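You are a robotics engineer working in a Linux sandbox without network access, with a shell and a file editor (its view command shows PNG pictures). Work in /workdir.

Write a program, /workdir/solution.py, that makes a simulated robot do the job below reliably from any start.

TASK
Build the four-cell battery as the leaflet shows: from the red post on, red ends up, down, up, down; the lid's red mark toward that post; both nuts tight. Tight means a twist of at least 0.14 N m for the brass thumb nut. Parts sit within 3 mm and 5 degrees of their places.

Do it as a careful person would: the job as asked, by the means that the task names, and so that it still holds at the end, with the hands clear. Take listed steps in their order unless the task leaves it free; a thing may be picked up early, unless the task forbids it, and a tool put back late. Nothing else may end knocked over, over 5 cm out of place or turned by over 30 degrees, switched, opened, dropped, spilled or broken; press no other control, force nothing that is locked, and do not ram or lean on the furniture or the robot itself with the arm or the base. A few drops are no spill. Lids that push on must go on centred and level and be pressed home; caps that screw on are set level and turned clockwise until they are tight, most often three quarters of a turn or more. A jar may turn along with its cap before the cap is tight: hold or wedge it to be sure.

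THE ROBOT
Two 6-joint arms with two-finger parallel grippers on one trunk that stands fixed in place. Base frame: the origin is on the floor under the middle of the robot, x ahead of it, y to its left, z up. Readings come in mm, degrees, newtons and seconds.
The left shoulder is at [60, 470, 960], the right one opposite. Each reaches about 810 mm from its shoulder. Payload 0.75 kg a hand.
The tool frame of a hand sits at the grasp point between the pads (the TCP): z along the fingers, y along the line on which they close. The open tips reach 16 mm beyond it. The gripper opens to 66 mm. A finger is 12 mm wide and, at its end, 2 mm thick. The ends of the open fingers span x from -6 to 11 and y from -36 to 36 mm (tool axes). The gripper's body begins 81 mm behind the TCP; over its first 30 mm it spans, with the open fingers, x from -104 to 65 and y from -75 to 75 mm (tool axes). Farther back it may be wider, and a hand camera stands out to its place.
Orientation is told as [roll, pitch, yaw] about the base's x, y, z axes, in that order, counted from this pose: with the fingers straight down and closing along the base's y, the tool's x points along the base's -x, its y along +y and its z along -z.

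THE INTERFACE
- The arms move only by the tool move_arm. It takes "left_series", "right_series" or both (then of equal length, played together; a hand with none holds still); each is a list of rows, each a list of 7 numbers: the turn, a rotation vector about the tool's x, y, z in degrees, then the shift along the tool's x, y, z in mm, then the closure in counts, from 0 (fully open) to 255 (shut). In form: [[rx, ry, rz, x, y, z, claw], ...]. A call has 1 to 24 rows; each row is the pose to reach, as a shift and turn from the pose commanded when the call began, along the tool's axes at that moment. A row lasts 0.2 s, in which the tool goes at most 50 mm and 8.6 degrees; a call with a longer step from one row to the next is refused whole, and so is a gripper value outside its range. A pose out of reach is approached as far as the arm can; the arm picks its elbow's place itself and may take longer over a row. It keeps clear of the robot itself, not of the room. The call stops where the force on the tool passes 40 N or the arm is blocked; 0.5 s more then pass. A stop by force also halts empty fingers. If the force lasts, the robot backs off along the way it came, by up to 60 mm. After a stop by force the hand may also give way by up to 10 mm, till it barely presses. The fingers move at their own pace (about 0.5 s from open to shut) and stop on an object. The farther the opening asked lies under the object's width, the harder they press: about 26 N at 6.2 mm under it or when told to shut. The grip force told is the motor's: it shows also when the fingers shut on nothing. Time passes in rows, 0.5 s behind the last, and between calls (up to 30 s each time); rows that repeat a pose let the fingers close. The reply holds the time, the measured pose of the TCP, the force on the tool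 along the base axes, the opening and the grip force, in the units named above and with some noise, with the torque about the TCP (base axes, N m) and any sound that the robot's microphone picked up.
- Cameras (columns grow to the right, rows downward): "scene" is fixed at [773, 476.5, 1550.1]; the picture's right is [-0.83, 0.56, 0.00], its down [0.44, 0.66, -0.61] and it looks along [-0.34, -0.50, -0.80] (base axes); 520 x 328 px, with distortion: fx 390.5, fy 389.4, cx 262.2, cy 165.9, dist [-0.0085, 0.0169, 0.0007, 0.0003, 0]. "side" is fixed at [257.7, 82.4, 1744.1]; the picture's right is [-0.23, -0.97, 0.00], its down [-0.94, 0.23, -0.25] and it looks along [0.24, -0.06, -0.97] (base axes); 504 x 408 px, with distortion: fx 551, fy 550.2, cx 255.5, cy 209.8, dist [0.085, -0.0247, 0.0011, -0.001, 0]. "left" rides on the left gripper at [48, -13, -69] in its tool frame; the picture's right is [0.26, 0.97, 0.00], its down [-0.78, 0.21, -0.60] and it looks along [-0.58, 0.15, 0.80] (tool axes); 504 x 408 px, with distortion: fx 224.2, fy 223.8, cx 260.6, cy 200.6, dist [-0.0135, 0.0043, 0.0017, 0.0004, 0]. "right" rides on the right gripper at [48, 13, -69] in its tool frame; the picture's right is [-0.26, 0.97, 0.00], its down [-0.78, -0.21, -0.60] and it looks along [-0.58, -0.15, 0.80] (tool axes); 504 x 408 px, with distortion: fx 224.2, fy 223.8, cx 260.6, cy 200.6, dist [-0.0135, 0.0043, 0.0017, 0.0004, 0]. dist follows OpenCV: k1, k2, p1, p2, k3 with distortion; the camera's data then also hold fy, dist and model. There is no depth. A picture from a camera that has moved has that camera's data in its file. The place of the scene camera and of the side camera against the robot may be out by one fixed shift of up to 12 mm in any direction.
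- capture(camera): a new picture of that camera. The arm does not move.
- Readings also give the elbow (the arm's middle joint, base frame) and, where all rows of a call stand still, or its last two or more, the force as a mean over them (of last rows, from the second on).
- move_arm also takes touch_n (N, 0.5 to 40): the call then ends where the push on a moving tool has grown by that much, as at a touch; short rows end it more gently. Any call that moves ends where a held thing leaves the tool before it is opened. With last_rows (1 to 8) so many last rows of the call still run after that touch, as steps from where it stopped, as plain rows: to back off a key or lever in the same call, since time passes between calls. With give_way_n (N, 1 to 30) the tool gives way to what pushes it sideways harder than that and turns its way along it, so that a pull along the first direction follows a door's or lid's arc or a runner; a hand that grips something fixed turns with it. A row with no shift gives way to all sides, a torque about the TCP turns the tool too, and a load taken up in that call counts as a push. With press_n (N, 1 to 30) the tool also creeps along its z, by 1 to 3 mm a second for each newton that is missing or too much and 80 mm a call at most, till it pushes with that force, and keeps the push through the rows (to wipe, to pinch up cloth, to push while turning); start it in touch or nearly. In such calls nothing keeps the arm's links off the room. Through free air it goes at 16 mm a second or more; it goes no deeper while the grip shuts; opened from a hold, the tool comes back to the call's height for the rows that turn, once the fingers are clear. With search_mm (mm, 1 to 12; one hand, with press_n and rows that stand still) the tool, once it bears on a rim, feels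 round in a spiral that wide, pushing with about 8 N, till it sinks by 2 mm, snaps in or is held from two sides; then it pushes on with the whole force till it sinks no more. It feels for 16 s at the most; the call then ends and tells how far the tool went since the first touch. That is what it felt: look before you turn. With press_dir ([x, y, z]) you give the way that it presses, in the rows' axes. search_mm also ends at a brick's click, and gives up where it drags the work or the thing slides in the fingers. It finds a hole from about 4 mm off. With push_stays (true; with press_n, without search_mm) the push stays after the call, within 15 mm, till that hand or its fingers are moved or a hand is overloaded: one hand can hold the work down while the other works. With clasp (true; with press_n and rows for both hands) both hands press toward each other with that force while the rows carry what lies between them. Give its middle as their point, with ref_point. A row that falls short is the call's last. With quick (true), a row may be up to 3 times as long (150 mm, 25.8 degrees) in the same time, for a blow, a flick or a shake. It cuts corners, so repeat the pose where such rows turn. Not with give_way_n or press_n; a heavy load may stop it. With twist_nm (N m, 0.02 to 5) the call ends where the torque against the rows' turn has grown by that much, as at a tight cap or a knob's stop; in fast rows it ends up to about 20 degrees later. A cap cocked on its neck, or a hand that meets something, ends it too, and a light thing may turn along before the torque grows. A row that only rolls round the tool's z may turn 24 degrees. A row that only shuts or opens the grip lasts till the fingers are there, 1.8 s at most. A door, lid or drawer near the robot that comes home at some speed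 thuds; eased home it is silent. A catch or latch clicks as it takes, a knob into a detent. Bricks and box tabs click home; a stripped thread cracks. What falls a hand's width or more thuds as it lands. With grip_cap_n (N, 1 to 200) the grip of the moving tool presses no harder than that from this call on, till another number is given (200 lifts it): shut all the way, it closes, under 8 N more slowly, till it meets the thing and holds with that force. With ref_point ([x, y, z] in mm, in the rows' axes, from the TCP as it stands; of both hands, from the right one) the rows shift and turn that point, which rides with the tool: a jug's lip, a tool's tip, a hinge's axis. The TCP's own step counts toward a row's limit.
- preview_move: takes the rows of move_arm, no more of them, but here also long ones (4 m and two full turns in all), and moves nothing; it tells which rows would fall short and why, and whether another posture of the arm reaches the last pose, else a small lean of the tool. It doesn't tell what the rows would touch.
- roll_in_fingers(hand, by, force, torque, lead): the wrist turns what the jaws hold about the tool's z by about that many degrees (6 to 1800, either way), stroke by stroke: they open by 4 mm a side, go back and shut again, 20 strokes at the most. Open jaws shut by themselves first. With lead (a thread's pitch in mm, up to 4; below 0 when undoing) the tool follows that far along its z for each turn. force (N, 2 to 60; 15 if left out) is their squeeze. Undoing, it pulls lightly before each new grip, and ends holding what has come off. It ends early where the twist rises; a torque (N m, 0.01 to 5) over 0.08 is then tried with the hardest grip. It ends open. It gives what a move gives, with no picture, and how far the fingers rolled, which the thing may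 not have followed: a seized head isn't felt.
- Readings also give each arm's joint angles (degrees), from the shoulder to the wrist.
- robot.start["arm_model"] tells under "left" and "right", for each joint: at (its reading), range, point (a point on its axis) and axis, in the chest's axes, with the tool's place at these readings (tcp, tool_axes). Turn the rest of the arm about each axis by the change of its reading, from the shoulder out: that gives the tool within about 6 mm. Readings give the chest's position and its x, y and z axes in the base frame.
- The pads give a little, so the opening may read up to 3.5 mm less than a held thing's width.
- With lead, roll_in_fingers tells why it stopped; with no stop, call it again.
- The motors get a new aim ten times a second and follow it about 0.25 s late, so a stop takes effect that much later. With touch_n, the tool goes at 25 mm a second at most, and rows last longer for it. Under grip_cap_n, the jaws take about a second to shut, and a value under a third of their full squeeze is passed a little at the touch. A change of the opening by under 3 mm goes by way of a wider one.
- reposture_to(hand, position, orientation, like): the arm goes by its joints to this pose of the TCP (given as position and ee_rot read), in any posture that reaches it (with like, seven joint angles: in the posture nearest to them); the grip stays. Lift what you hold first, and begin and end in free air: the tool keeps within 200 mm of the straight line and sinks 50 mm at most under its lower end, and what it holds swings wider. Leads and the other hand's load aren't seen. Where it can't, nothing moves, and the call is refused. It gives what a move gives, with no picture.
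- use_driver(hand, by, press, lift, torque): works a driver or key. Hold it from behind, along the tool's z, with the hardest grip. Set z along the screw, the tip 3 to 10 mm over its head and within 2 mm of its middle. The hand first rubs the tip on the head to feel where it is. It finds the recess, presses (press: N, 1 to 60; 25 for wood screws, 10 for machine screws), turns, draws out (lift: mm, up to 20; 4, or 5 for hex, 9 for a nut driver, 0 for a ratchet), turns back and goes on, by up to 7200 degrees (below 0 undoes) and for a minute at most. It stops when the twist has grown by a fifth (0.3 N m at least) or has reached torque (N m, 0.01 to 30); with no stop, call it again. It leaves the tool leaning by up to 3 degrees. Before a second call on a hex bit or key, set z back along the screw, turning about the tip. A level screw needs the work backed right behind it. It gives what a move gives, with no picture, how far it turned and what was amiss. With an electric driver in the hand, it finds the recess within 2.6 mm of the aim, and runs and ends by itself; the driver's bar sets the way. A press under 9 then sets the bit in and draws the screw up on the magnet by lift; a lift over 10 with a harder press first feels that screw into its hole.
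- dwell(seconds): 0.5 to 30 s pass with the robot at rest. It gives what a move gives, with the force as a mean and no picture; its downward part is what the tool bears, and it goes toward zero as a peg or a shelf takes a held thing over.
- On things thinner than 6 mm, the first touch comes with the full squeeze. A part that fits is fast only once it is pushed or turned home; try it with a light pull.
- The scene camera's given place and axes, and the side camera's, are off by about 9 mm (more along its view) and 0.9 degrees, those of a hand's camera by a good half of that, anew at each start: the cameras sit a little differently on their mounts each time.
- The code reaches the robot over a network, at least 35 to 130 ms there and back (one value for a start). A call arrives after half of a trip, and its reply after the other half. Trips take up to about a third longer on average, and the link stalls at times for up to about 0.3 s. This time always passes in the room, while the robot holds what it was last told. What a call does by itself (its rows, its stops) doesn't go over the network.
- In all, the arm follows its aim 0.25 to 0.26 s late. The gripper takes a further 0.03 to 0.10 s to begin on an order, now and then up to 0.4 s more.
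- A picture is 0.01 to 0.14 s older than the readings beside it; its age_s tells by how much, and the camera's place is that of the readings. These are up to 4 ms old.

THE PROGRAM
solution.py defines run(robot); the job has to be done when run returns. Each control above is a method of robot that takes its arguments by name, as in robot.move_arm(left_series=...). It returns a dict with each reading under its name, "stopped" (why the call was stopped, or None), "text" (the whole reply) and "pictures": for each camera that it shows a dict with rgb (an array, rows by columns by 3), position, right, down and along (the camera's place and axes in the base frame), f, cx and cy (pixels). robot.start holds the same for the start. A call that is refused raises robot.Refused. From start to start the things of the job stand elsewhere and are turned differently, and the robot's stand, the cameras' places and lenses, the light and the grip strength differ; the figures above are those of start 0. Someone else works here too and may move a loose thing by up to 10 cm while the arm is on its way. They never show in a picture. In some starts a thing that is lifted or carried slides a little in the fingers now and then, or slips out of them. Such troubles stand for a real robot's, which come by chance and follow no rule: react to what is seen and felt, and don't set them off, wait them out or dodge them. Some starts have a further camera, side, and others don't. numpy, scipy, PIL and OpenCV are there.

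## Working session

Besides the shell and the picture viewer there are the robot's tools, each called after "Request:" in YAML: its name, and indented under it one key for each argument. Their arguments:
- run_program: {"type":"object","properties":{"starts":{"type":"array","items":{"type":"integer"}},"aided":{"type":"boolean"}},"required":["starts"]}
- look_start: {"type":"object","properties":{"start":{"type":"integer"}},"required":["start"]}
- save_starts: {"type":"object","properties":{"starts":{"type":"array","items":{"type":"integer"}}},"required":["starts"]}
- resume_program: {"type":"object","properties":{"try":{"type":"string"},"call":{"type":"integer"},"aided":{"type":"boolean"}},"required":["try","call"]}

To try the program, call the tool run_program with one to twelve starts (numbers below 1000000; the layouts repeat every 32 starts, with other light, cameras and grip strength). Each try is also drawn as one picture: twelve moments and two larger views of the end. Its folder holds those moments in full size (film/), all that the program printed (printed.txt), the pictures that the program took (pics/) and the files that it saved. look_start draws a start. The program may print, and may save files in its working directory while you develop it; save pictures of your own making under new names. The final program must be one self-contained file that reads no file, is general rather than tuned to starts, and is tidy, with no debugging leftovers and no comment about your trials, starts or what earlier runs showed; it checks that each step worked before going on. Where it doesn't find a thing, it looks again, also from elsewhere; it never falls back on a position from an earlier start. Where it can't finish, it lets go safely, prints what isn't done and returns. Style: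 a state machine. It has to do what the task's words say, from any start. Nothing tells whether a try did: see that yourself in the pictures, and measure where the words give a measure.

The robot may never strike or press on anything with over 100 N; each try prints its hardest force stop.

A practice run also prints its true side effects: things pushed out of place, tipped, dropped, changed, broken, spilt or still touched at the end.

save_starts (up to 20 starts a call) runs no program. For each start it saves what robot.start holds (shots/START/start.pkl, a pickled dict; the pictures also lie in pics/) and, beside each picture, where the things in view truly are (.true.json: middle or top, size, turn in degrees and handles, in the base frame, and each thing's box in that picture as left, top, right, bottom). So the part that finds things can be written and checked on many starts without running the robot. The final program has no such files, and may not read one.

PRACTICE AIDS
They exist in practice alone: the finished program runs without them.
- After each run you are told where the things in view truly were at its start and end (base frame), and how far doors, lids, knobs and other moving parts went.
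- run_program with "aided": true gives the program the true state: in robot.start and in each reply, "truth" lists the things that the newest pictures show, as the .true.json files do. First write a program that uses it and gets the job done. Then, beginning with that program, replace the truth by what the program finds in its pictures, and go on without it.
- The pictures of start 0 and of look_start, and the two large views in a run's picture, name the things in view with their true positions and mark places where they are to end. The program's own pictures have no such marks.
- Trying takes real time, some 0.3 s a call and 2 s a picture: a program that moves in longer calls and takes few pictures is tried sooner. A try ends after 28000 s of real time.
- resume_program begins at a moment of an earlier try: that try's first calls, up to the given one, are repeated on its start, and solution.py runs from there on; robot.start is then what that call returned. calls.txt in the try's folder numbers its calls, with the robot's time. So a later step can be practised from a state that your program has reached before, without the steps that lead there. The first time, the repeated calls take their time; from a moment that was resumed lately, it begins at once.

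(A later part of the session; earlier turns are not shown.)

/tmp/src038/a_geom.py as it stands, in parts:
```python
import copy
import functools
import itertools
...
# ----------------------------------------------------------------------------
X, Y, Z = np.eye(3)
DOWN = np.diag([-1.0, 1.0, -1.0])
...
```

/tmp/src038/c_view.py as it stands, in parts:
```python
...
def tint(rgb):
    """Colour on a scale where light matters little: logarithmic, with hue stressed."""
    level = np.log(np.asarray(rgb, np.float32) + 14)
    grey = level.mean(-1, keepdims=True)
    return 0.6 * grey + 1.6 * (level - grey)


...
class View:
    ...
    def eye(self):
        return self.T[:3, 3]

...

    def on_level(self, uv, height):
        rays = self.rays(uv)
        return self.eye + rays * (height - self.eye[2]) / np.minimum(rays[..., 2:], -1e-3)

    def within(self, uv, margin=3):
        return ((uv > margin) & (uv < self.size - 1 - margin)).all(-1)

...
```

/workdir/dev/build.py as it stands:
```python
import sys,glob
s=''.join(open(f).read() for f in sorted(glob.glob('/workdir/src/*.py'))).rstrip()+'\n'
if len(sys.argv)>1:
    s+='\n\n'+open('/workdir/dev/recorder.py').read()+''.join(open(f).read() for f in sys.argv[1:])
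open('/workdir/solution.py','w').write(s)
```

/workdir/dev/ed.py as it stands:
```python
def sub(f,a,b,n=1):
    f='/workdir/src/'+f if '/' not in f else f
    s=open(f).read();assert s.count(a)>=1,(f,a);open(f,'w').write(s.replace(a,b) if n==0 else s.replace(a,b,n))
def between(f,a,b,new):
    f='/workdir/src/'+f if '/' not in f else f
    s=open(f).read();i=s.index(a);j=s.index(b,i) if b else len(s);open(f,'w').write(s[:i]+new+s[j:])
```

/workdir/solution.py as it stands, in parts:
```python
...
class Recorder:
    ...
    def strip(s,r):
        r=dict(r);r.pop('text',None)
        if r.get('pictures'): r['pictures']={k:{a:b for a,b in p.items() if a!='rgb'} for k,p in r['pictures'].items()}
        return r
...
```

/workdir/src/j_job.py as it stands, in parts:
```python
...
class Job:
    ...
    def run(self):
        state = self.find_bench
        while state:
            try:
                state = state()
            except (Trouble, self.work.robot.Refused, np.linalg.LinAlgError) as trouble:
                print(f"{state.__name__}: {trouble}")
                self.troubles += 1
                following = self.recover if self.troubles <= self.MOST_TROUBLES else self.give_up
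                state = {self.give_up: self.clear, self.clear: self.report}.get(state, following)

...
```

```bash
cd /workdir; python3 dev/build.py; awk 'length>120 {print FILENAME":"FNR": "length": "$0}' src/*.py; python3 -m pyflakes solution.py 2>&1 | head; python3 - <<'E'
import ast,re,collections
s=open('/workdir/solution.py').read();t=ast.parse(s)
names=[]
for n in ast.walk(t):
    if isinstance(n,(ast.FunctionDef,ast.ClassDef)): names.append(n.name)
for n in t.body:
    if isinstance(n,ast.Assign):
        for x in ast.walk(n.targets[0]):
            if isinstance(x,ast.Name): names.append(x.id)
for n in names:
    if len(re.findall(r'\b'+n+r'\b',s))<2: print('unused',n)
attrs=collections.Counter(re.findall(r'\.([a-z_]+)\b',s))
for n in ast.walk(t):
    if isinstance(n,ast.Attribute) and isinstance(n.ctx,ast.Store) and attrs[n.attr]==1: print('attr',n.attr)
print(re.findall(r'.*(?:open\(|print\(|pickle|truth|start \d).*',s))
E
grep -n -B3 -A1 '^# ------' solution.py | grep -A4 -n 'return least' | head -20
```

```text
src/f_spot.py:104: 122:     bare, drawn = (cv2.GaussianBlur(tint(a), (0, 0), 0.8 / step)[near] for a in (ground, np.where(shown, colour, ground)))
src/g_work.py:118: 123:         """A picture from this hand, with its camera placed by holder and board, or else by a wider search for the pack."""
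src/g_work.py:235: 122:         """Tells whether the part has been shifted lengthwise, which leaves most of its edges in place, and follows it."""
src/i_hands.py:165: 124:                     best, self.arm, self.grip, self.low, self.high = merit, arm, grip, azimuths[low], azimuths[low] + length
src/i_hands.py:182: 121:         """Open, go back to about the beginning of the stroke with the finger tips well above the lid, and shut again."""
python3.13: No module named pyflakes
unused __len__
unused __getitem__
unused on_level
unused X
unused Y
['                print(f"{state.__name__}: {trouble}")', '        print("Not done: " + "; ".join(faults) + "." if faults else "The battery is built and both nuts are tight.")']
19:253-        return least
20-254:# ----------------------------------------------------------------------------
21-255-# Seeing: the edges that a set of bodies would show are matched to a picture.
22-256:# ----------------------------------------------------------------------------
23-257-def tint(rgb):
```

```bash
cd /workdir/dev; export OMP_NUM_THREADS=1; grep -n 'on_level\|\bX\b\|\bY\b' ../src/*.py lib.py rp.py fake.py z0.py replay.py k3.py | cut -c1-120; python3 - <<'E'
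from ed import *
sub('f_spot.py','''    bare, drawn = (cv2.GaussianBlur(tint(a), (0, 0), 0.8 / step)[near] for a in (ground, np.where(shown, colour, ground)))
''','''    colour = np.where(shown, colour, ground)
    bare, drawn = (cv2.GaussianBlur(tint(a), (0, 0), 0.8 / step)[near] for a in (ground, colour))
''')
sub('g_work.py','"""A picture from this hand, with its camera placed by holder and board, or else by a wider search for the pack."""','"""A picture from this hand, its camera placed by holder and board, or else by a wider search for the pack."""')
sub('g_work.py','"""Tells whether the part has been shifted lengthwise, which leaves most of its edges in place, and follows it."""','"""Follow a lengthwise shift of the part, which leaves most edges in place; tells whether there was one."""')
sub('i_hands.py','''                    best, self.arm, self.grip, self.low, self.high = merit, arm, grip, azimuths[low], azimuths[low] + length
''','''                    best, self.arm, self.grip = merit, arm, grip
                    self.low, self.high = azimuths[low], azimuths[low] + length
''')
sub('i_hands.py','"""Open, go back to about the beginning of the stroke with the finger tips well above the lid, and shut again."""','"""Open, go back to about the stroke\'s beginning with the finger tips well above the lid, and shut again."""')
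between('c_view.py','    def on_level','    def within','')
sub('a_geom.py','X, Y, Z = np.eye(3)','Z = np.array([0.0, 0.0, 1.0])')
sub('a_geom.py','import copy\n','''"""Builds the four-cell battery: cells, spacer, lid and both thumb nuts.

The hands' cameras find every part by matching models of the things to their pictures, and at the same time
calibrate the arms against the cell holder. The class Job at the end is the state machine.
"""
import copy
''')
sub('j_job.py','except (Trouble, self.work.robot.Refused, np.linalg.LinAlgError) as trouble:','except (Trouble, self.work.robot.Refused, ValueError, cv2.error) as trouble:')
s=open('build.py').read().replace("s=''.join(open(f).read() for f in sorted(glob.glob('/workdir/src/*.py'))).rstrip()+'\\n'","s='\\n\\n\\n'.join(open(f).read().strip('\\n') for f in sorted(glob.glob('/workdir/src/*.py')))+'\\n'")
open('build.py','w').write(s)
E
cd ..; python3 dev/build.py; awk 'length>120' solution.py | wc -l; grep -n '\bX\b\|\bY\b' solution.py; cd dev; sed -n 1,12p fake.py | cut -c1-160;  (timeout 560 python3 -u fake.py 5 > /tmp/f1 2>&1; tail -c 900 /tmp/f1)
```

```text
../src/a_geom.py:12:X, Y, Z = np.eye(3)
../src/c_view.py:108:    def on_level(self, uv, height):
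0
"""kinematic fake robot with rendered pictures: a smoke test of the state machine"""
from layouts import *
class Sim:
    class Refused(Exception): pass
    def __init__(s,k):
        s.start=pickle.load(open(f'/workdir/shots/{k}/start.pkl','rb'));s.H,P=layout(k);s.n=0;s.log=[0]
        s.B=pose(s.H);s.parts=[[kd,s.B@T,None,None] for kd,T in P];s.r={k:v for k,v in s.start.items() if k!='pictures'}
        s.T={h:pose(s.r[h+'_position'],rpy(s.r[h+'_ee_rot'])) for h in SIDES};s.cmd=dict(s.T);s.t=0;s.spun={}
    def bodies(s):
        return [b.at(s.B) for b in SCENERY+[HOLDER]]+[p[0].body.at(p[1]) for p in s.parts]+[hand_body(h,round(s.r[h+'_opening']*2)/2).at(s.T[h]) for h in SIDES]
    def capture(s,camera):
        s.n+=1;p=dict(s.start['pictures'][camera])
26  holder [-0.1 0.2 -0.0]
#screw_down c617 t1126  stroke left 120 40 L620:0.97 f1.00/0.3mm0d L622:0.97 f1.00/0.1mm0d 0S 35 0S 
!!c636 screw_down: what the left hand held has slipped

#recover c636 t1158  
#inspect c640 t1167 nut on the red post L643:1.00 L645:0.92 sit [0.1 0.0 -0.2 0.1 -0.1 -0.0] -> n[0 61 92]t0y-129m1.96 
#book c645 t1177  holder [-0.1 0.2 -0.0]
#screw_down c645 t1177  stroke left 120 40 L648:0.97 f1.00/0.3mm0d L650:0.96 f1.00/0.0mm0d 0S 35 0S 
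!!c664 screw_down: what the left hand held has slipped

#recover c664 t1209  
#inspect c668 t1218 nut on the red post L671:1.00 L673:0.92 sit [0.2 0.0 -0.2 0.2 -0.1 -0.0] -> n[0 61 92]t0y-129m1.96 
#book c673 t1228  holder [-0.1 0.2 -0.0]
#give_up c673 t1228  
#clear c673 t1228  
#report c674 t1233  Not done: the nut on the black post is not in place; the nut on the red post is not tight; the nut on the black post is not tight.
```

```bash
cd /workdir; python3 dev/build.py; rm -rf /tmp/src040; cp -r src /tmp/src040; cp solution.py /tmp/final040.py; wc solution.py
```

```text
  2198  13342 108447 solution.py
```

Request:
run_program:
  starts: [200,201,202,203,204,205,206,207,208,209,210,211]

```text
start 200: the program ran to its end; ended at 1738 s after 689 calls; force stops 0; side effects: none; picture: runs/040_start200/film.png
truly, at the start (base frame, mm): teal cell middle [440.0, 150.0, 769.0], turned 0.0 degrees; teal cell middle [440.0, 45.0, 769.0], turned 0.0 degrees; teal cell middle [500.0, 150.0, 769.0], turned 0.0 degrees; teal cell middle [500.0, 45.0, 769.0], turned 0.0 degrees; white spacer middle [406.0, -240.0, 763.0], turned -109.0 degrees; grey contact lid middle [510.0, -275.0, 774.0], turned -90.0 degrees; brass thumb nut middle [388.0, 133.0, 757.0], turned -13.0 degrees; brass thumb nut middle [392.0, -347.0, 760.0], turned 36.0 degrees; cell holder middle [485.0, -90.0, 807.0], turned -90.0 degrees; cream pack board middle [475.0, -90.0, 758.0], turned -90.0 degrees; cell leaflet middle [655.0, -60.0, 883.0], turned -90.0 degrees; roll stick middle [495.0, 302.0, 816.0], turned to -0.0 degrees (shut -25.0, open 25.0); transmitter power button middle [495.0, 350.0, 792.0], slid to -0.0 (shut 0.0, open 2.0); throttle stick middle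 [483.0, 398.0, 813.0], turned to -25.0 degrees (shut -25.0, open 25.0); radio transmitter middle [518.0, 350.0, 771.0], turned -90.0 degrees
truly, at the end (base frame, mm): teal cell middle [484.0, -127.0, 799.0], turned 179.0 degrees; teal cell middle [485.0, -79.0, 799.0], turned -91.0 degrees; teal cell middle [484.0, -103.0, 799.0], turned -91.0 degrees; teal cell middle [485.0, -54.0, 799.0], turned 119.0 degrees; white spacer middle [484.0, -91.0, 823.0], turned -91.0 degrees; grey contact lid middle [484.0, -91.0, 842.0], turned -91.0 degrees; brass thumb nut middle [485.0, -30.0, 849.0], turned -106.0 degrees; brass thumb nut middle [484.0, -152.0, 849.0], turned -73.0 degrees; roll stick middle [495.0, 302.0, 816.0], turned to -0.0 degrees (shut -25.0, open 25.0); throttle stick middle [483.0, 398.0, 813.0], turned to -25.0 degrees (shut -25.0, open 25.0); transmitter power button middle [495.0, 350.0, 792.0], slid to -0.0 (shut 0.0, open 2.0); radio transmitter middle [518.0, 350.0, 771.0], turned -90.0 degrees; cell holder middle [485.0, -91.0, 807.0], turned -90.0 degrees; cream pack board middle [475.0, -90.0, 758.0], turned -90.0 degrees; tare button middle [682.0, 375.0, 772.0], slid to -0.0 (shut 0.0, open 2.0); cell leaflet middle [655.0, -60.0, 883.0], turned -90.0 degrees
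truly, parts that move: roll stick turns from -25 (shut) to 25 (open) degrees: -0 at the start, -0 to -0 on the way, -0 at the end; transmitter power button slides from 0 (shut) to 2 (open) mm: -0 at the start, -0 to -0 on the way, -0 at the end; throttle stick turns from -25 (shut) to 25 (open) degrees: -25 at the start, -25 to -25 on the way, -25 at the end; arming switch turns from -25 (shut) to 25 (open) degrees: -25 at the start, -25 to -25 on the way, -25 at the end; tare button slides from 0 (shut) to 2 (open) mm: -0 at the start, -0 to -0 on the way, -0 at the end; top parts cabinet drawer slides from 0 (shut) to 315 (open) mm: 0 at the start, 0 to 0 on the way, 0 at the end; motor bell turns from 0 (shut) to 360 (open) degrees: 0 at the start, 0 to 0 on the way, 0 at the end; pliers handle turns from 0 (shut) to 35 (open) degrees: 0 at the start, 0 to 0 on the way, 0 at the end
inspect: the nut is not where it was seen
The battery is built and both nuts are tight.

start 201: the program ran to its end; ended at 1942 s after 792 calls; force stops 0; side effects: none; picture: runs/040_start201/film.png
truly, at the start (base frame, mm): teal cell middle [490.0, 200.0, 769.0], turned 0.0 degrees; teal cell middle [490.0, 95.0, 769.0], turned 0.0 degrees; teal cell middle [550.0, 200.0, 769.0], turned 0.0 degrees; teal cell middle [550.0, 95.0, 769.0], turned 0.0 degrees; white spacer middle [490.0, -225.0, 763.0], turned -90.0 degrees; grey contact lid middle [560.0, -225.0, 774.0], turned -90.0 degrees; brass thumb nut middle [476.0, -54.0, 766.0], turned 31.0 degrees; brass thumb nut middle [429.0, 9.0, 757.0], turned 110.0 degrees; roll stick middle [545.0, 352.0, 816.0], turned to -0.0 degrees (shut -25.0, open 25.0); cell holder middle [535.0, -40.0, 807.0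], turned -90.0 degrees; cream pack board middle [525.0, -40.0, 758.0], turned -90.0 degrees; transmitter power button middle [545.0, 400.0, 792.0], slid to -0.0 (shut 0.0, open 2.0); throttle stick middle [533.0, 448.0, 813.0], turned to -25.0 degrees (shut -25.0, open 25.0); radio transmitter middle [567.0, 400.0, 771.0], turned -90.0 degrees; arming switch middle [600.0, 469.0, 806.0], turned to -25.0 degrees (shut -25.0, open 25.0); cell leaflet middle [705.0, -10.0, 883.0], turned -90.0 degrees
truly, at the end (base frame, mm): teal cell middle [534.0, -77.0, 799.0], turned -179.0 degrees; teal cell middle [534.0, -28.0, 799.0], turned -98.0 degrees; teal cell middle [534.0, -53.0, 799.0], turned 0.0 degrees; teal cell middle [533.0, -4.0, 799.0], turned 127.0 degrees; white spacer middle [534.0, -40.0, 823.0], turned -90.0 degrees; grey contact lid middle [534.0, -41.0, 842.0], turned -90.0 degrees; brass thumb nut middle [534.0, 20.0, 849.0], turned -10.0 degrees; brass thumb nut middle [534.0, -102.0, 849.0], turned 75.0 degrees; roll stick middle [545.0, 352.0, 816.0], turned to -0.0 degrees (shut -25.0, open 25.0); throttle stick middle [533.0, 448.0, 813.0], turned to -25.0 degrees (shut -25.0, open 25.0); transmitter power button middle [545.0, 400.0, 792.0], slid to -0.0 (shut 0.0, open 2.0); radio transmitter middle [567.0, 400.0, 771.0], turned -90.0 degrees; arming switch middle [600.0, 469.0, 806.0], turned to -25.0 degrees (shut -25.0, open 25.0); cell holder middle [534.0, -41.0, 807.0], turned -90.0 degrees; cream pack board middle [524.0, -40.0, 758.0], turned -90.0 degrees
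truly, parts that move: roll stick turns from -25 (shut) to 25 (open) degrees: -0 at the start, -0 to -0 on the way, -0 at the end; transmitter power button slides from 0 (shut) to 2 (open) mm: -0 at the start, -0 to -0 on the way, -0 at the end; throttle stick turns from -25 (shut) to 25 (open) degrees: -25 at the start, -25 to -25 on the way, -25 at the end; arming switch turns from -25 (shut) to 25 (open) degrees: -25 at the start, -25 to -25 on the way, -25 at the end; top parts cabinet drawer slides from 0 (shut) to 315 (open) mm: 0 at the start, 0 to 0 on the way, 0 at the end; motor bell turns from 0 (shut) to 360 (open) degrees: 0 at the start, 0 to 0 on the way, 0 at the end; pliers handle turns from 0 (shut) to 35 (open) degrees: 0 at the start, 0 to 0 on the way, 0 at the end
inspect: the nut is not where it was seen
The battery is built and both nuts are tight.

start 202: the program ran to its end; ended at 1067 s after 434 calls; force stops 0; side effects: lp lid is still touched; picture: runs/040_start202/film.png
truly, at the start (base frame, mm): teal cell middle [540.0, 250.0, 769.0], turned 0.0 degrees; teal cell middle [540.0, 145.0, 769.0], turned 0.0 degrees; teal cell middle [600.0, 250.0, 769.0], turned 0.0 degrees; teal cell middle [600.0, 145.0, 769.0], turned 0.0 degrees; white spacer middle [512.0, -201.0, 763.0], turned 107.0 degrees; grey contact lid middle [597.0, -152.0, 774.0], turned 93.0 degrees; brass thumb nut middle [473.0, 173.0, 757.0], turned 178.0 degrees; brass thumb nut middle [522.0, 23.0, 766.0], turned 104.0 degrees; roll stick middle [595.0, 402.0, 816.0], turned to -0.0 degrees (shut -25.0, open 25.0); cell holder middle [585.0, 10.0, 807.0], turned -90.0 degrees; cream pack board middle [575.0, 10.0, 758.0], turned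 -90.0 degrees; radio transmitter middle [618.0, 450.0, 771.0], turned -90.0 degrees; throttle stick middle [583.0, 498.0, 813.0], turned to -25.0 degrees (shut -25.0, open 25.0); arming switch middle [650.0, 518.0, 806.0], turned to -25.0 degrees (shut -25.0, open 25.0); cell leaflet middle [755.0, 40.0, 883.0], turned -90.0 degrees
truly, at the end (base frame, mm): teal cell middle [585.0, -26.0, 799.0], turned 173.0 degrees; teal cell middle [585.0, 22.0, 799.0], turned 48.0 degrees; teal cell middle [585.0, -2.0, 799.0], turned -6.0 degrees; teal cell middle [584.0, 46.0, 799.0], turned -7.0 degrees; white spacer middle [585.0, 10.0, 823.0], turned 90.0 degrees; grey contact lid middle [585.0, 9.0, 850.0], turned -89.0 degrees; brass thumb nut middle [473.0, 173.0, 757.0], turned 178.0 degrees; brass thumb nut middle [522.0, 23.0, 766.0], turned 104.0 degrees; cell holder middle [585.0, 10.0, 807.0], turned -90.0 degrees; cream pack board middle [575.0, 10.0, 758.0], turned -90.0 degrees; cell leaflet middle [755.0, 40.0, 883.0], turned -90.0 degrees; motor bell middle [886.0, -180.0, 925.0], turned to 0.0 degrees (shut 0.0, open 360.0); roll stick middle [595.0, 402.0, 816.0], turned to -0.0 degrees (shut -25.0, open 25.0); red propeller nut middle [886.0, -180.0, 947.0], turned -90.0 degrees; long-nose pliers middle [895.0, -206.0, 759.0], turned -85.0 degrees; pliers handle middle [912.0, -189.0, 759.0], turned to 0.0 degrees (shut 0.0, open 35.0)
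truly, parts that move: roll stick turns from -25 (shut) to 25 (open) degrees: -0 at the start, -0 to -0 on the way, -0 at the end; throttle stick turns from -25 (shut) to 25 (open) degrees: -25 at the start, -25 to -25 on the way, -25 at the end; arming switch turns from -25 (shut) to 25 (open) degrees: -25 at the start, -25 to -25 on the way, -25 at the end; tare button slides from 0 (shut) to 2 (open) mm: -0 at the start, -0 to -0 on the way, -0 at the end; motor bell turns from 0 (shut) to 360 (open) degrees: 0 at the start, 0 to 0 on the way, 0 at the end; top parts cabinet drawer slides from 0 (shut) to 315 (open) mm: 0 at the start, 0 to 0 on the way, 0 at the end; pliers handle turns from 0 (shut) to 35 (open) degrees: 0 at the start, 0 to 0 on the way, 0 at the end; transmitter power button slides from 0 (shut) to 2 (open) mm: -0 at the start, -0 to -0 on the way, -0 at the end
carry: the left arm was stopped: stopped in row 24 (left hand): the held thing left the tool; the commanded pose is now the measured one
set_in: the right arm does not reach
recover: the right arm does not reach
recover: the right arm does not reach
recover: the right arm does not reach
recover: the right arm does not reach
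recover: the right arm does not reach
recover: the right arm does not reach
recover: the right arm does not reach
recover: the right arm does not reach
recover: the right arm does not reach
recover: the right arm does not reach
recover: the right arm does not reach
recover: the right arm does not reach
give_up: the right arm does not reach
clear: the right arm does not reach
Not done: the lid is not in place; the nut on the red post is not in place; the nut on the black post is not in place; the nut on the red post is not tight; the nut on the black post is not tight.

start 203: the program ran to its end; ended at 1855 s after 769 calls; force stops 0; side effects: none; picture: runs/040_start203/film.png
truly, at the start (base frame, mm): teal cell middle [490.0, 200.0, 769.0], turned 0.0 degrees; teal cell middle [490.0, 95.0, 769.0], turned 0.0 degrees; teal cell middle [550.0, 200.0, 769.0], turned 0.0 degrees; teal cell middle [550.0, 95.0, 769.0], turned 0.0 degrees; white spacer middle [445.0, -164.0, 761.0], turned -85.0 degrees; grey contact lid middle [500.0, -311.0, 774.0], turned -156.0 degrees; brass thumb nut middle [452.0, 38.0, 766.0], turned -11.0 degrees; brass thumb nut middle [609.0, -287.0, 758.0], turned -65.0 degrees; cell holder middle [535.0, -40.0, 807.0], turned -90.0 degrees; cream pack board middle [525.0, -40.0, 758.0], turned -90.0 degrees; cell leaflet middle [705.0, -10.0, 883.0], turned -90.0 degrees; transmitter power button middle [545.0, 400.0, 792.0], slid to -0.0 (shut 0.0, open 2.0); radio transmitter middle [568.0, 400.0, 771.0], turned -90.0 degrees; throttle stick middle [533.0, 448.0, 813.0], turned to -25.0 degrees (shut -25.0, open 25.0)
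truly, at the end (base frame, mm): teal cell middle [534.0, -77.0, 799.0], turned 180.0 degrees; teal cell middle [535.0, -28.0, 799.0], turned -107.0 degrees; teal cell middle [534.0, -53.0, 799.0], turned -1.0 degrees; teal cell middle [535.0, -4.0, 799.0], turned 128.0 degrees; white spacer middle [535.0, -40.0, 823.0], turned -91.0 degrees; grey contact lid middle [535.0, -40.0, 842.0], turned -91.0 degrees; brass thumb nut middle [535.0, 20.0, 849.0], turned -89.0 degrees; brass thumb nut middle [534.0, -102.0, 849.0], turned -72.0 degrees; throttle stick middle [533.0, 448.0, 813.0], turned to -25.0 degrees (shut -25.0, open 25.0); transmitter power button middle [545.0, 400.0, 792.0], slid to -0.0 (shut 0.0, open 2.0); radio transmitter middle [568.0, 400.0, 771.0], turned -90.0 degrees; arming switch middle [600.0, 468.0, 806.0], turned to -25.0 degrees (shut -25.0, open 25.0); cell holder middle [535.0, -41.0, 807.0], turned -90.0 degrees; cream pack board middle [525.0, -40.0, 758.0], turned -90.0 degrees
truly, parts that move: transmitter power button slides from 0 (shut) to 2 (open) mm: -0 at the start, -0 to -0 on the way, -0 at the end; throttle stick turns from -25 (shut) to 25 (open) degrees: -25 at the start, -25 to -25 on the way, -25 at the end; arming switch turns from -25 (shut) to 25 (open) degrees: -25 at the start, -25 to -25 on the way, -25 at the end; tare button slides from 0 (shut) to 2 (open) mm: -0 at the start, -0 to -0 on the way, -0 at the end; top parts cabinet drawer slides from 0 (shut) to 315 (open) mm: 0 at the start, 0 to 0 on the way, 0 at the end; motor bell turns from 0 (shut) to 360 (open) degrees: 0 at the start, 0 to 0 on the way, 0 at the end; roll stick turns from -25 (shut) to 25 (open) degrees: -0 at the start, -0 to -0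 on the way, -0 at the end; second parts cabinet drawer slides from 0 (shut) to 315 (open) mm: 0 at the start, 0 to 0 on the way, 0 at the end
The battery is built and both nuts are tight.

start 204: the program ran to its end; ended at 1806 s after 756 calls; force stops 0; side effects: none; picture: runs/040_start204/film.png
truly, at the start (base frame, mm): teal cell middle [490.0, 250.0, 769.0], turned 0.0 degrees; teal cell middle [490.0, 145.0, 769.0], turned 0.0 degrees; teal cell middle [550.0, 250.0, 769.0], turned 0.0 degrees; teal cell middle [550.0, 145.0, 769.0], turned 0.0 degrees; white spacer middle [441.0, -53.0, 761.0], turned -103.0 degrees; grey contact lid middle [560.0, -175.0, 774.0], turned -90.0 degrees; brass thumb nut middle [517.0, -143.0, 766.0], turned -7.0 degrees; brass thumb nut middle [517.0, -272.0, 766.0], turned -83.0 degrees; roll stick middle [545.0, 402.0, 816.0], turned to -0.0 degrees (shut -25.0, open 25.0); cell holder middle [535.0, 10.0, 807.0], turned -90.0 degrees; cream pack board middle [525.0, 10.0, 758.0], turned -90.0 degrees; transmitter power button middle [545.0, 450.0, 792.0], slid to -0.0 (shut 0.0, open 2.0); radio transmitter middle [568.0, 450.0, 771.0], turned -90.0 degrees; throttle stick middle [533.0, 498.0, 813.0], turned to -25.0 degrees (shut -25.0, open 25.0); arming switch middle [600.0, 518.0, 806.0], turned to -25.0 degrees (shut -25.0, open 25.0); cell leaflet middle [705.0, 40.0, 883.0], turned -90.0 degrees
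truly, at the end (base frame, mm): teal cell middle [535.0, -28.0, 799.0], turned 173.0 degrees; teal cell middle [535.0, 22.0, 799.0], turned -14.0 degrees; teal cell middle [535.0, -3.0, 799.0], turned 1.0 degrees; teal cell middle [535.0, 46.0, 799.0], turned -22.0 degrees; white spacer middle [535.0, 9.0, 823.0], turned -90.0 degrees; grey contact lid middle [535.0, 9.0, 842.0], turned -91.0 degrees; brass thumb nut middle [535.0, 70.0, 849.0], turned -96.0 degrees; brass thumb nut middle [534.0, -52.0, 849.0], turned -127.0 degrees; roll stick middle [545.0, 402.0, 816.0], turned to -0.0 degrees (shut -25.0, open 25.0); transmitter power button middle [545.0, 450.0, 792.0], slid to -0.0 (shut 0.0, open 2.0); throttle stick middle [533.0, 498.0, 813.0], turned to -25.0 degrees (shut -25.0, open 25.0); radio transmitter middle [568.0, 450.0, 771.0], turned -90.0 degrees; arming switch middle [600.0, 518.0, 806.0], turned to -25.0 degrees (shut -25.0, open 25.0); cell holder middle [535.0, 9.0, 807.0], turned -91.0 degrees; cream pack board middle [525.0, 9.0, 758.0], turned -90.0 degrees
truly, parts that move: roll stick turns from -25 (shut) to 25 (open) degrees: -0 at the start, -0 to -0 on the way, -0 at the end; transmitter power button slides from 0 (shut) to 2 (open) mm: -0 at the start, -0 to -0 on the way, -0 at the end; throttle stick turns from -25 (shut) to 25 (open) degrees: -25 at the start, -25 to -25 on the way, -25 at the end; arming switch turns from -25 (shut) to 25 (open) degrees: -25 at the start, -25 to -25 on the way, -25 at the end; top parts cabinet drawer slides from 0 (shut) to 315 (open) mm: 0 at the start, 0 to 0 on the way, 0 at the end; motor bell turns from 0 (shut) to 360 (open) degrees: 0 at the start, 0 to 0 on the way, 0 at the end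; tare button slides from 0 (shut) to 2 (open) mm: -0 at the start, -0 to -0 on the way, -0 at the end; pliers handle turns from 0 (shut) to 35 (open) degrees: 0 at the start, 0 to 0 on the way, 0 at the end
take: no hand can take the spacer as it lies
The battery is built and both nuts are tight.

start 205: the program ran to its end; ended at 1872 s after 762 calls; force stops 0; side effects: none; picture: runs/040_start205/film.png
truly, at the start (base frame, mm): teal cell middle [490.0, 150.0, 769.0], turned 0.0 degrees; teal cell middle [490.0, 45.0, 769.0], turned 0.0 degrees; teal cell middle [550.0, 150.0, 769.0], turned 0.0 degrees; teal cell middle [550.0, 45.0, 769.0], turned 0.0 degrees; white spacer middle [489.0, -300.0, 763.0], turned -96.0 degrees; grey contact lid middle [603.0, -365.0, 770.0], turned -58.0 degrees; brass thumb nut middle [433.0, -200.0, 757.0], turned -165.0 degrees; brass thumb nut middle [510.0, -194.0, 766.0], turned 123.0 degrees; cell holder middle [535.0, -90.0, 807.0], turned -90.0 degrees; cream pack board middle [525.0, -90.0, 758.0], turned -90.0 degrees; cell leaflet middle [705.0, -60.0, 883.0], turned -90.0 degrees; red propeller nut middle [836.0, -279.0, 947.0], turned -90.0 degrees; roll stick middle [545.0, 302.0, 816.0], turned to -0.0 degrees (shut -25.0, open 25.0); motor bell middle [836.0, -279.0, 925.0], turned to 0.0 degrees (shut 0.0, open 360.0)
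truly, at the end (base frame, mm): teal cell middle [534.0, -128.0, 799.0], turned -92.0 degrees; teal cell middle [535.0, -79.0, 799.0], turned -107.0 degrees; teal cell middle [534.0, -103.0, 799.0], turned 150.0 degrees; teal cell middle [535.0, -54.0, 799.0], turned 29.0 degrees; white spacer middle [534.0, -91.0, 823.0], turned 89.0 degrees; grey contact lid middle [534.0, -91.0, 842.0], turned -91.0 degrees; brass thumb nut middle [534.0, -152.0, 849.0], turned 165.0 degrees; brass thumb nut middle [535.0, -30.0, 849.0], turned 117.0 degrees; roll stick middle [545.0, 302.0, 816.0], turned to -0.0 degrees (shut -25.0, open 25.0); transmitter power button middle [545.0, 350.0, 792.0], slid to -0.0 (shut 0.0, open 2.0); radio transmitter middle [567.0, 350.0, 771.0], turned -90.0 degrees; cell holder middle [535.0, -91.0, 807.0], turned -91.0 degrees; cream pack board middle [525.0, -90.0, 758.0], turned -90.0 degrees
truly, parts that move: roll stick turns from -25 (shut) to 25 (open) degrees: -0 at the start, -0 to -0 on the way, -0 at the end; motor bell turns from 0 (shut) to 360 (open) degrees: 0 at the start, 0 to 0 on the way, 0 at the end; transmitter power button slides from 0 (shut) to 2 (open) mm: -0 at the start, -0 to -0 on the way, -0 at the end; throttle stick turns from -25 (shut) to 25 (open) degrees: -25 at the start, -25 to -25 on the way, -25 at the end; pliers handle turns from 0 (shut) to 35 (open) degrees: 0 at the start, 0 to 0 on the way, 0 at the end; scale pan slides from -1 (shut) to 4 (open) mm: 0.1 at the start, 0.1 to 0.1 on the way, 0.1 at the end; arming switch turns from -25 (shut) to 25 (open) degrees: -25 at the start, -25 to -25 on the way, -25 at the end
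inspect: the cell is not where it was seen
inspect: the nut is not where it was seen
The battery is built and both nuts are tight.

start 206: the program ran to its end; ended at 1752 s after 695 calls; force stops 0; side effects: none; picture: runs/040_start206/film.png
truly, at the start (base frame, mm): teal cell middle [440.0, 250.0, 769.0], turned 0.0 degrees; teal cell middle [440.0, 145.0, 769.0], turned 0.0 degrees; teal cell middle [500.0, 250.0, 769.0], turned 0.0 degrees; teal cell middle [500.0, 145.0, 769.0], turned 0.0 degrees; white spacer middle [434.0, -208.0, 763.0], turned -74.0 degrees; grey contact lid middle [518.0, -196.0, 774.0], turned 83.0 degrees; brass thumb nut middle [377.0, -49.0, 757.0], turned -43.0 degrees; brass thumb nut middle [611.0, -211.0, 757.0], turned -18.0 degrees; cell holder middle [485.0, 10.0, 807.0], turned -90.0 degrees; cream pack board middle [475.0, 10.0, 758.0], turned -90.0 degrees; roll stick middle [495.0, 402.0, 816.0], turned to -0.0 degrees (shut -25.0, open 25.0); cell leaflet middle [655.0, 40.0, 883.0], turned -90.0 degrees; radio transmitter middle [517.0, 450.0, 771.0], turned -90.0 degrees; throttle stick middle [483.0, 498.0, 813.0], turned to -25.0 degrees (shut -25.0, open 25.0); arming switch middle [550.0, 519.0, 806.0], turned to -25.0 degrees (shut -25.0, open 25.0)
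truly, at the end (base frame, mm): teal cell middle [484.0, -28.0, 799.0], turned 179.0 degrees; teal cell middle [484.0, 21.0, 799.0], turned 173.0 degrees; teal cell middle [484.0, -3.0, 799.0], turned -90.0 degrees; teal cell middle [484.0, 47.0, 799.0], turned -22.0 degrees; white spacer middle [484.0, 10.0, 823.0], turned 90.0 degrees; grey contact lid middle [483.0, 9.0, 842.0], turned -90.0 degrees; brass thumb nut middle [484.0, 71.0, 849.0], turned -105.0 degrees; brass thumb nut middle [484.0, -51.0, 849.0], turned -58.0 degrees; roll stick middle [495.0, 402.0, 816.0], turned to -0.0 degrees (shut -25.0, open 25.0); throttle stick middle [483.0, 498.0, 813.0], turned to -25.0 degrees (shut -25.0, open 25.0); radio transmitter middle [517.0, 450.0, 771.0], turned -90.0 degrees; arming switch middle [550.0, 519.0, 806.0], turned to -25.0 degrees (shut -25.0, open 25.0); cell holder middle [484.0, 10.0, 807.0], turned -90.0 degrees; cream pack board middle [474.0, 10.0, 758.0], turned -90.0 degrees
truly, parts that move: roll stick turns from -25 (shut) to 25 (open) degrees: -0 at the start, -0 to -0 on the way, -0 at the end; throttle stick turns from -25 (shut) to 25 (open) degrees: -25 at the start, -25 to -25 on the way, -25 at the end; arming switch turns from -25 (shut) to 25 (open) degrees: -25 at the start, -25 to -25 on the way, -25 at the end; motor bell turns from 0 (shut) to 360 (open) degrees: 0 at the start, 0 to 0 on the way, 0 at the end; scale power button slides from 0 (shut) to 2 (open) mm: -0 at the start, -0 to -0 on the way, -0 at the end; transmitter power button slides from 0 (shut) to 2 (open) mm: -0 at the start, -0 to -0 on the way, -0 at the end; pliers handle turns from 0 (shut) to 35 (open) degrees: 0 at the start, 0 to 0 on the way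, 0 at the end; second parts cabinet drawer slides from 0 (shut) to 315 (open) mm: 0 at the start, 0 to 0 on the way, 0 at the end
The battery is built and both nuts are tight.

start 207: the program ran to its end; ended at 1871 s after 704 calls; force stops 0; side effects: none; picture: runs/040_start207/film.png
truly, at the start (base frame, mm): teal cell middle [440.0, 250.0, 769.0], turned 0.0 degrees; teal cell middle [440.0, 145.0, 769.0], turned 0.0 degrees; teal cell middle [500.0, 250.0, 769.0], turned 0.0 degrees; teal cell middle [500.0, 145.0, 769.0], turned 0.0 degrees; white spacer middle [428.0, -186.0, 763.0], turned 73.0 degrees; grey contact lid middle [510.0, -175.0, 774.0], turned -90.0 degrees; brass thumb nut middle [441.0, -6.0, 766.0], turned 42.0 degrees; brass thumb nut middle [385.0, 82.0, 757.0], turned -166.0 degrees; cell holder middle [485.0, 10.0, 807.0], turned -90.0 degrees; cream pack board middle [475.0, 10.0, 758.0], turned -90.0 degrees; cell leaflet middle [655.0, 40.0, 883.0], turned -90.0 degrees; roll stick middle [495.0, 402.0, 816.0], turned to -0.0 degrees (shut -25.0, open 25.0); transmitter power button middle [495.0, 450.0, 792.0], slid to -0.0 (shut 0.0, open 2.0); radio transmitter middle [518.0, 450.0, 771.0], turned -90.0 degrees; throttle stick middle [483.0, 498.0, 813.0], turned to -25.0 degrees (shut -25.0, open 25.0)
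truly, at the end (base frame, mm): teal cell middle [484.0, -28.0, 799.0], turned 180.0 degrees; teal cell middle [485.0, 21.0, 799.0], turned 164.0 degrees; teal cell middle [484.0, -4.0, 799.0], turned -90.0 degrees; teal cell middle [485.0, 46.0, 799.0], turned 152.0 degrees; white spacer middle [484.0, 9.0, 823.0], turned 90.0 degrees; grey contact lid middle [484.0, 9.0, 842.0], turned -90.0 degrees; brass thumb nut middle [484.0, 70.0, 849.0], turned -34.0 degrees; brass thumb nut middle [484.0, -52.0, 849.0], turned 90.0 degrees; roll stick middle [495.0, 402.0, 816.0], turned to -0.0 degrees (shut -25.0, open 25.0); transmitter power button middle [495.0, 450.0, 792.0], slid to -0.0 (shut 0.0, open 2.0); throttle stick middle [483.0, 498.0, 813.0], turned to -25.0 degrees (shut -25.0, open 25.0); radio transmitter middle [518.0, 450.0, 771.0], turned -90.0 degrees; arming switch middle [550.0, 518.0, 806.0], turned to -25.0 degrees (shut -25.0, open 25.0); cell holder middle [484.0, 9.0, 807.0], turned -90.0 degrees; cream pack board middle [475.0, 10.0, 758.0], turned -90.0 degrees; cell leaflet middle [655.0, 40.0, 883.0], turned -90.0 degrees
truly, parts that move: roll stick turns from -25 (shut) to 25 (open) degrees: -0 at the start, -0 to -0 on the way, -0 at the end; transmitter power button slides from 0 (shut) to 2 (open) mm: -0 at the start, -0 to -0 on the way, -0 at the end; throttle stick turns from -25 (shut) to 25 (open) degrees: -25 at the start, -25 to -25 on the way, -25 at the end; arming switch turns from -25 (shut) to 25 (open) degrees: -25 at the start, -25 to -25 on the way, -25 at the end; top parts cabinet drawer slides from 0 (shut) to 315 (open) mm: 0 at the start, 0 to 0 on the way, 0 at the end; pliers handle turns from 0 (shut) to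 35 (open) degrees: 0 at the start, 0 to 0 on the way, 0 at the end; motor bell turns from 0 (shut) to 360 (open) degrees: 0 at the start, 0 to 0 on the way, 0 at the end
carry: the left arm was stopped: stopped in row 1 (left hand): the held thing left the tool; the commanded pose is now the measured one
The battery is built and both nuts are tight.

start 208: the program ran to its end; ended at 2006 s after 814 calls; force stops 0; side effects: none; picture: runs/040_start208/film.png
truly, at the start (base frame, mm): teal cell middle [490.0, 250.0, 769.0], turned 0.0 degrees; teal cell middle [490.0, 145.0, 769.0], turned 0.0 degrees; teal cell middle [550.0, 250.0, 769.0], turned 0.0 degrees; teal cell middle [550.0, 145.0, 769.0], turned 0.0 degrees; white spacer middle [467.0, -238.0, 763.0], turned -127.0 degrees; grey contact lid middle [560.0, -175.0, 774.0], turned -90.0 degrees; brass thumb nut middle [413.0, 3.0, 757.0], turned 81.0 degrees; brass thumb nut middle [578.0, 3.0, 766.0], turned 58.0 degrees; cell holder middle [535.0, 10.0, 807.0], turned -90.0 degrees; cream pack board middle [525.0, 10.0, 758.0], turned -90.0 degrees; roll stick middle [545.0, 402.0, 816.0], turned to -0.0 degrees (shut -25.0, open 25.0); cell leaflet middle [705.0, 40.0, 883.0], turned -90.0 degrees; transmitter power button middle [545.0, 450.0, 792.0], slid to -0.0 (shut 0.0, open 2.0)
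truly, at the end (base frame, mm): teal cell middle [535.0, -27.0, 799.0], turned -97.0 degrees; teal cell middle [534.0, 21.0, 799.0], turned -16.0 degrees; teal cell middle [535.0, -3.0, 799.0], turned 2.0 degrees; teal cell middle [535.0, 46.0, 799.0], turned -22.0 degrees; white spacer middle [534.0, 9.0, 823.0], turned -90.0 degrees; grey contact lid middle [534.0, 9.0, 842.0], turned -90.0 degrees; brass thumb nut middle [534.0, -52.0, 849.0], turned 165.0 degrees; brass thumb nut middle [535.0, 70.0, 849.0], turned -134.0 degrees; roll stick middle [545.0, 402.0, 816.0], turned to -0.0 degrees (shut -25.0, open 25.0); transmitter power button middle [545.0, 450.0, 792.0], slid to -0.0 (shut 0.0, open 2.0); throttle stick middle [533.0, 498.0, 813.0], turned to -25.0 degrees (shut -25.0, open 25.0); radio transmitter middle [567.0, 450.0, 771.0], turned -90.0 degrees; cell holder middle [534.0, 9.0, 807.0], turned -90.0 degrees; cream pack board middle [525.0, 10.0, 758.0], turned -90.0 degrees
truly, parts that move: roll stick turns from -25 (shut) to 25 (open) degrees: -0 at the start, -0 to -0 on the way, -0 at the end; transmitter power button slides from 0 (shut) to 2 (open) mm: -0 at the start, -0 to -0 on the way, -0 at the end; throttle stick turns from -25 (shut) to 25 (open) degrees: -25 at the start, -25 to -25 on the way, -25 at the end; motor bell turns from 0 (shut) to 360 (open) degrees: 0 at the start, 0 to 0 on the way, 0 at the end; top parts cabinet drawer slides from 0 (shut) to 315 (open) mm: 0 at the start, 0 to 0 on the way, 0 at the end; arming switch turns from -25 (shut) to 25 (open) degrees: -25 at the start, -25 to -25 on the way, -25 at the end; pliers handle turns from 0 (shut) to 35 (open) degrees: 0 at the start, 0 to 0 on the way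, 0 at the end; tare button slides from 0 (shut) to 2 (open) mm: -0 at the start, -0 to -0 on the way, -0 at the end
The battery is built and both nuts are tight.

start 209: the program ran to its end; ended at 1840 s after 719 calls; force stops 0; side effects: none; picture: runs/040_start209/film.png
truly, at the start (base frame, mm): teal cell middle [390.0, 200.0, 769.0], turned 0.0 degrees; teal cell middle [390.0, 95.0, 769.0], turned 0.0 degrees; teal cell middle [450.0, 200.0, 769.0], turned 0.0 degrees; teal cell middle [450.0, 95.0, 769.0], turned 0.0 degrees; white spacer middle [364.0, -300.0, 763.0], turned -81.0 degrees; grey contact lid middle [477.0, -236.0, 774.0], turned -90.0 degrees; brass thumb nut middle [332.0, 181.0, 757.0], turned 86.0 degrees; brass thumb nut middle [423.0, -179.0, 766.0], turned -33.0 degrees; roll stick middle [445.0, 352.0, 816.0], turned to -0.0 degrees (shut -25.0, open 25.0); transmitter power button middle [445.0, 400.0, 792.0], slid to -0.0 (shut 0.0, open 2.0); cell holder middle [435.0, -40.0, 807.0], turned -90.0 degrees; radio transmitter middle [468.0, 400.0, 771.0], turned -90.0 degrees; cream pack board middle [425.0, -40.0, 758.0], turned -90.0 degrees; cell leaflet middle [605.0, -10.0, 883.0], turned -90.0 degrees; throttle stick middle [433.0, 448.0, 813.0], turned to -25.0 degrees (shut -25.0, open 25.0); arming switch middle [500.0, 468.0, 806.0], turned to -25.0 degrees (shut -25.0, open 25.0)
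truly, at the end (base frame, mm): teal cell middle [435.0, -77.0, 799.0], turned -150.0 degrees; teal cell middle [435.0, -27.0, 799.0], turned -7.0 degrees; teal cell middle [435.0, -52.0, 799.0], turned 173.0 degrees; teal cell middle [436.0, -3.0, 799.0], turned -117.0 degrees; white spacer middle [435.0, -39.0, 823.0], turned -90.0 degrees; grey contact lid middle [435.0, -40.0, 842.0], turned -90.0 degrees; brass thumb nut middle [436.0, 22.0, 849.0], turned -5.0 degrees; brass thumb nut middle [435.0, -100.0, 849.0], turned -72.0 degrees; roll stick middle [445.0, 352.0, 816.0], turned to -0.0 degrees (shut -25.0, open 25.0); transmitter power button middle [445.0, 400.0, 792.0], slid to -0.0 (shut 0.0, open 2.0); throttle stick middle [433.0, 448.0, 813.0], turned to -25.0 degrees (shut -25.0, open 25.0); radio transmitter middle [468.0, 400.0, 771.0], turned -90.0 degrees; cell holder middle [435.0, -39.0, 807.0], turned -90.0 degrees; cream pack board middle [425.0, -40.0, 758.0], turned -90.0 degrees; red propeller nut middle [736.0, -230.0, 947.0], turned -90.0 degrees; motor bell middle [736.0, -230.0, 925.0], turned to 0.0 degrees (shut 0.0, open 360.0)
truly, parts that move: roll stick turns from -25 (shut) to 25 (open) degrees: -0 at the start, -0 to -0 on the way, -0 at the end; transmitter power button slides from 0 (shut) to 2 (open) mm: -0 at the start, -0 to -0 on the way, -0 at the end; throttle stick turns from -25 (shut) to 25 (open) degrees: -25 at the start, -25 to -25 on the way, -25 at the end; arming switch turns from -25 (shut) to 25 (open) degrees: -25 at the start, -25 to -25 on the way, -25 at the end; motor bell turns from 0 (shut) to 360 (open) degrees: 0 at the start, 0 to 0 on the way, 0 at the end; scale power button slides from 0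 (shut) to 2 (open) mm: -0 at the start, -0 to -0 on the way, -0 at the end; top parts cabinet drawer slides from 0 (shut) to 315 (open) mm: 0 at the start, 0 to 0 on the way, 0 at the end; pliers handle turns from 0 (shut) to 35 (open) degrees: 0 at the start, 0 to 0 on the way, 0 at the end
inspect: the cell is not where it was seen
inspect: the nut is not where it was seen
The battery is built and both nuts are tight.

start 210: the program ran to its end; ended at 931 s after 247 calls; force stops 0; side effects: none; picture: runs/040_start210/film.png
truly, at the start (base frame, mm): teal cell middle [540.0, 250.0, 769.0], turned 0.0 degrees; teal cell middle [540.0, 145.0, 769.0], turned 0.0 degrees; teal cell middle [600.0, 250.0, 769.0], turned 0.0 degrees; teal cell middle [600.0, 145.0, 769.0], turned 0.0 degrees; white spacer middle [510.0, -176.0, 763.0], turned 73.0 degrees; grey contact lid middle [669.0, -296.0, 765.0], turned -109.0 degrees; brass thumb nut middle [492.0, 130.0, 760.0], turned -102.0 degrees; brass thumb nut middle [527.0, 67.0, 766.0], turned 59.0 degrees; roll stick middle [595.0, 402.0, 816.0], turned to -0.0 degrees (shut -25.0, open 25.0); cell holder middle [585.0, 10.0, 807.0], turned -90.0 degrees; cream pack board middle [575.0, 10.0, 758.0], turned -90.0 degrees; transmitter power button middle [595.0, 450.0, 792.0], slid to -0.0 (shut 0.0, open 2.0); radio transmitter middle [618.0, 450.0, 771.0], turned -90.0 degrees; throttle stick middle [583.0, 498.0, 813.0], turned to -25.0 degrees (shut -25.0, open 25.0); cell leaflet middle [755.0, 40.0, 883.0], turned -90.0 degrees
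truly, at the end (base frame, mm): teal cell middle [541.0, 197.0, 769.0], turned 0.0 degrees; teal cell middle [487.0, 254.0, 760.0], turned 179.0 degrees; teal cell middle [479.0, 46.0, 760.0], turned 0.0 degrees; teal cell middle [585.0, 46.0, 799.0], turned -14.0 degrees; white spacer middle [510.0, -176.0, 763.0], turned 72.0 degrees; grey contact lid middle [669.0, -296.0, 765.0], turned -109.0 degrees; brass thumb nut middle [492.0, 130.0, 760.0], turned -103.0 degrees; brass thumb nut middle [528.0, 67.0, 766.0], turned 59.0 degrees; roll stick middle [595.0, 402.0, 816.0], turned to -0.0 degrees (shut -25.0, open 25.0); transmitter power button middle [595.0, 450.0, 792.0], slid to -0.0 (shut 0.0, open 2.0); throttle stick middle [583.0, 498.0, 813.0], turned to -25.0 degrees (shut -25.0, open 25.0); radio transmitter middle [618.0, 450.0, 771.0], turned -90.0 degrees; arming switch middle [650.0, 518.0, 806.0], turned to -25.0 degrees (shut -25.0, open 25.0)
truly, parts that move: roll stick turns from -25 (shut) to 25 (open) degrees: -0 at the start, -0 to -0 on the way, -0 at the end; transmitter power button slides from 0 (shut) to 2 (open) mm: -0 at the start, -0 to -0 on the way, -0 at the end; throttle stick turns from -25 (shut) to 25 (open) degrees: -25 at the start, -25 to -25 on the way, -25 at the end; arming switch turns from -25 (shut) to 25 (open) degrees: -25 at the start, -25 to -25 on the way, -25 at the end; top parts cabinet drawer slides from 0 (shut) to 315 (open) mm: 0 at the start, 0 to 0 on the way, 0 at the end; motor bell turns from 0 (shut) to 360 (open) degrees: 0 at the start, 0 to 0 on the way, 0 at the end; pliers handle turns from 0 (shut) to 35 (open) degrees: 0 at the start, 0 to 0 on the way, 0 at the end; tare button slides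 from 0 (shut) to 2 (open) mm: -0 at the start, -0 to -0 on the way, -0 at the end
Not done: the cell 2 is not in place; the cell 3 is not in place; the cell 4 is not in place; the spacer is not in place; the lid is not in place; the nut on the red post is not in place; the nut on the black post is not in place; the nut on the red post is not tight; the nut on the black post is not tight.

start 211: the program ran to its end; ended at 1768 s after 723 calls; force stops 0; side effects: none; picture: runs/040_start211/film.png
truly, at the start (base frame, mm): teal cell middle [490.0, 250.0, 769.0], turned 0.0 degrees; teal cell middle [490.0, 145.0, 769.0], turned 0.0 degrees; teal cell middle [550.0, 250.0, 769.0], turned 0.0 degrees; teal cell middle [550.0, 145.0, 769.0], turned 0.0 degrees; white spacer middle [490.0, -175.0, 763.0], turned -90.0 degrees; grey contact lid middle [560.0, -175.0, 774.0], turned -90.0 degrees; brass thumb nut middle [473.0, 24.0, 766.0], turned 52.0 degrees; brass thumb nut middle [453.0, 107.0, 766.0], turned 144.0 degrees; cell holder middle [535.0, 10.0, 807.0], turned -90.0 degrees; cream pack board middle [525.0, 10.0, 758.0], turned -90.0 degrees; cell leaflet middle [705.0, 40.0, 883.0], turned -90.0 degrees; roll stick middle [545.0, 402.0, 816.0], turned to -0.0 degrees (shut -25.0, open 25.0)
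truly, at the end (base frame, mm): teal cell middle [534.0, -3.0, 799.0], turned 1.0 degrees; teal cell middle [534.0, 22.0, 799.0], turned 14.0 degrees; teal cell middle [534.0, -27.0, 799.0], turned 1.0 degrees; teal cell middle [533.0, 46.0, 799.0], turned 150.0 degrees; white spacer middle [534.0, 10.0, 823.0], turned -90.0 degrees; grey contact lid middle [534.0, 10.0, 842.0], turned -90.0 degrees; brass thumb nut middle [534.0, 71.0, 849.0], turned 24.0 degrees; brass thumb nut middle [534.0, -51.0, 849.0], turned 156.0 degrees; roll stick middle [545.0, 402.0, 816.0], turned to -0.0 degrees (shut -25.0, open 25.0); radio transmitter middle [567.0, 450.0, 771.0], turned -90.0 degrees; cell holder middle [534.0, 10.0, 807.0], turned -90.0 degrees; cream pack board middle [525.0, 10.0, 758.0], turned -90.0 degrees
truly, parts that move: roll stick turns from -25 (shut) to 25 (open) degrees: -0 at the start, -0 to -0 on the way, -0 at the end; transmitter power button slides from 0 (shut) to 2 (open) mm: -0 at the start, -0 to -0 on the way, -0 at the end; top parts cabinet drawer slides from 0 (shut) to 315 (open) mm: 0 at the start, 0 to 0 on the way, 0 at the end; motor bell turns from 0 (shut) to 360 (open) degrees: 0 at the start, 0 to 0 on the way, 0 at the end; pliers handle turns from 0 (shut) to 35 (open) degrees: 0 at the start, 0 to 0 on the way, 0 at the end; arming switch turns from -25 (shut) to 25 (open) degrees: -25 at the start, -25 to -25 on the way, -25 at the end; throttle stick turns from -25 (shut) to 25 (open) degrees: -25 at the start, -25 to -25 on the way, -25 at the end; scale pan slides from -1 (shut) to 4 (open) mm: 0.1 at the start, 0.1 to 0.1 on the way, 0.1 at the end
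The battery is built and both nuts are tight.
```

```bash
cd /workdir/runs; ls 040_start202 040_start202/pics | head -20; ls 040_start202/pics | tail -8; tail -22 040_start202/calls.txt; cat 040_start202/pics/$(ls 040_start202/pics | grep json | tail -1)|head -50 | tr -d ' \n'; echo; ls -d *_start{10,42,18,50,0,32,25,57,153} 2>/dev/null | tr '\n' ' '
```

```text
040_start202:
calls.txt
film
film.png
pics
printed.txt
solution.py

040_start202/pics:
000_left.json
000_left.png
000_right.json
000_right.png
000_scene.json
000_scene.png
000_side.json
000_side.png
001_scene.json
001_scene.png
007_left.json
461_right.json
461_right.png
462_left.json
462_left.png
465_right.json
465_right.png
466_left.json
466_left.png
413 1020.9 s capture
414 1021.4 s capture
415 1024.3 s move_arm
416 1025.9 s move_arm
417 1026.0 s capture
418 1026.5 s capture
419 1029.0 s move_arm
420 1030.5 s move_arm
421 1032.1 s move_arm
422 1033.7 s move_arm
423 1037.8 s move_arm
424 1039.4 s move_arm
425 1041.0 s move_arm
426 1045.0 s move_arm
427 1046.7 s move_arm
428 1049.1 s move_arm
429 1051.5 s move_arm
430 1054.0 s move_arm
431 1056.4 s move_arm
432 1058.8 s move_arm
433 1064.6 s move_arm
434 1067.0 s move_arm
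{"position":[444.2,49.4,905.6],"right":[-0.11,-0.8654,0.4889],"down":[-0.6972,-0.2834,-0.6585],"along":[0.7084,-0.4133,-0.5722],"f":224.2,"cx":260.6,"cy":200.6,"fy":223.8,"dist":[-0.0135,0.0043,0.0017,0.0004,0],"model":"radial","age_s":0.038}
030_start0 030_start18 031_start0 033_start10 034_start10 035_start32 035_start50 038_start153 039_start153 
```

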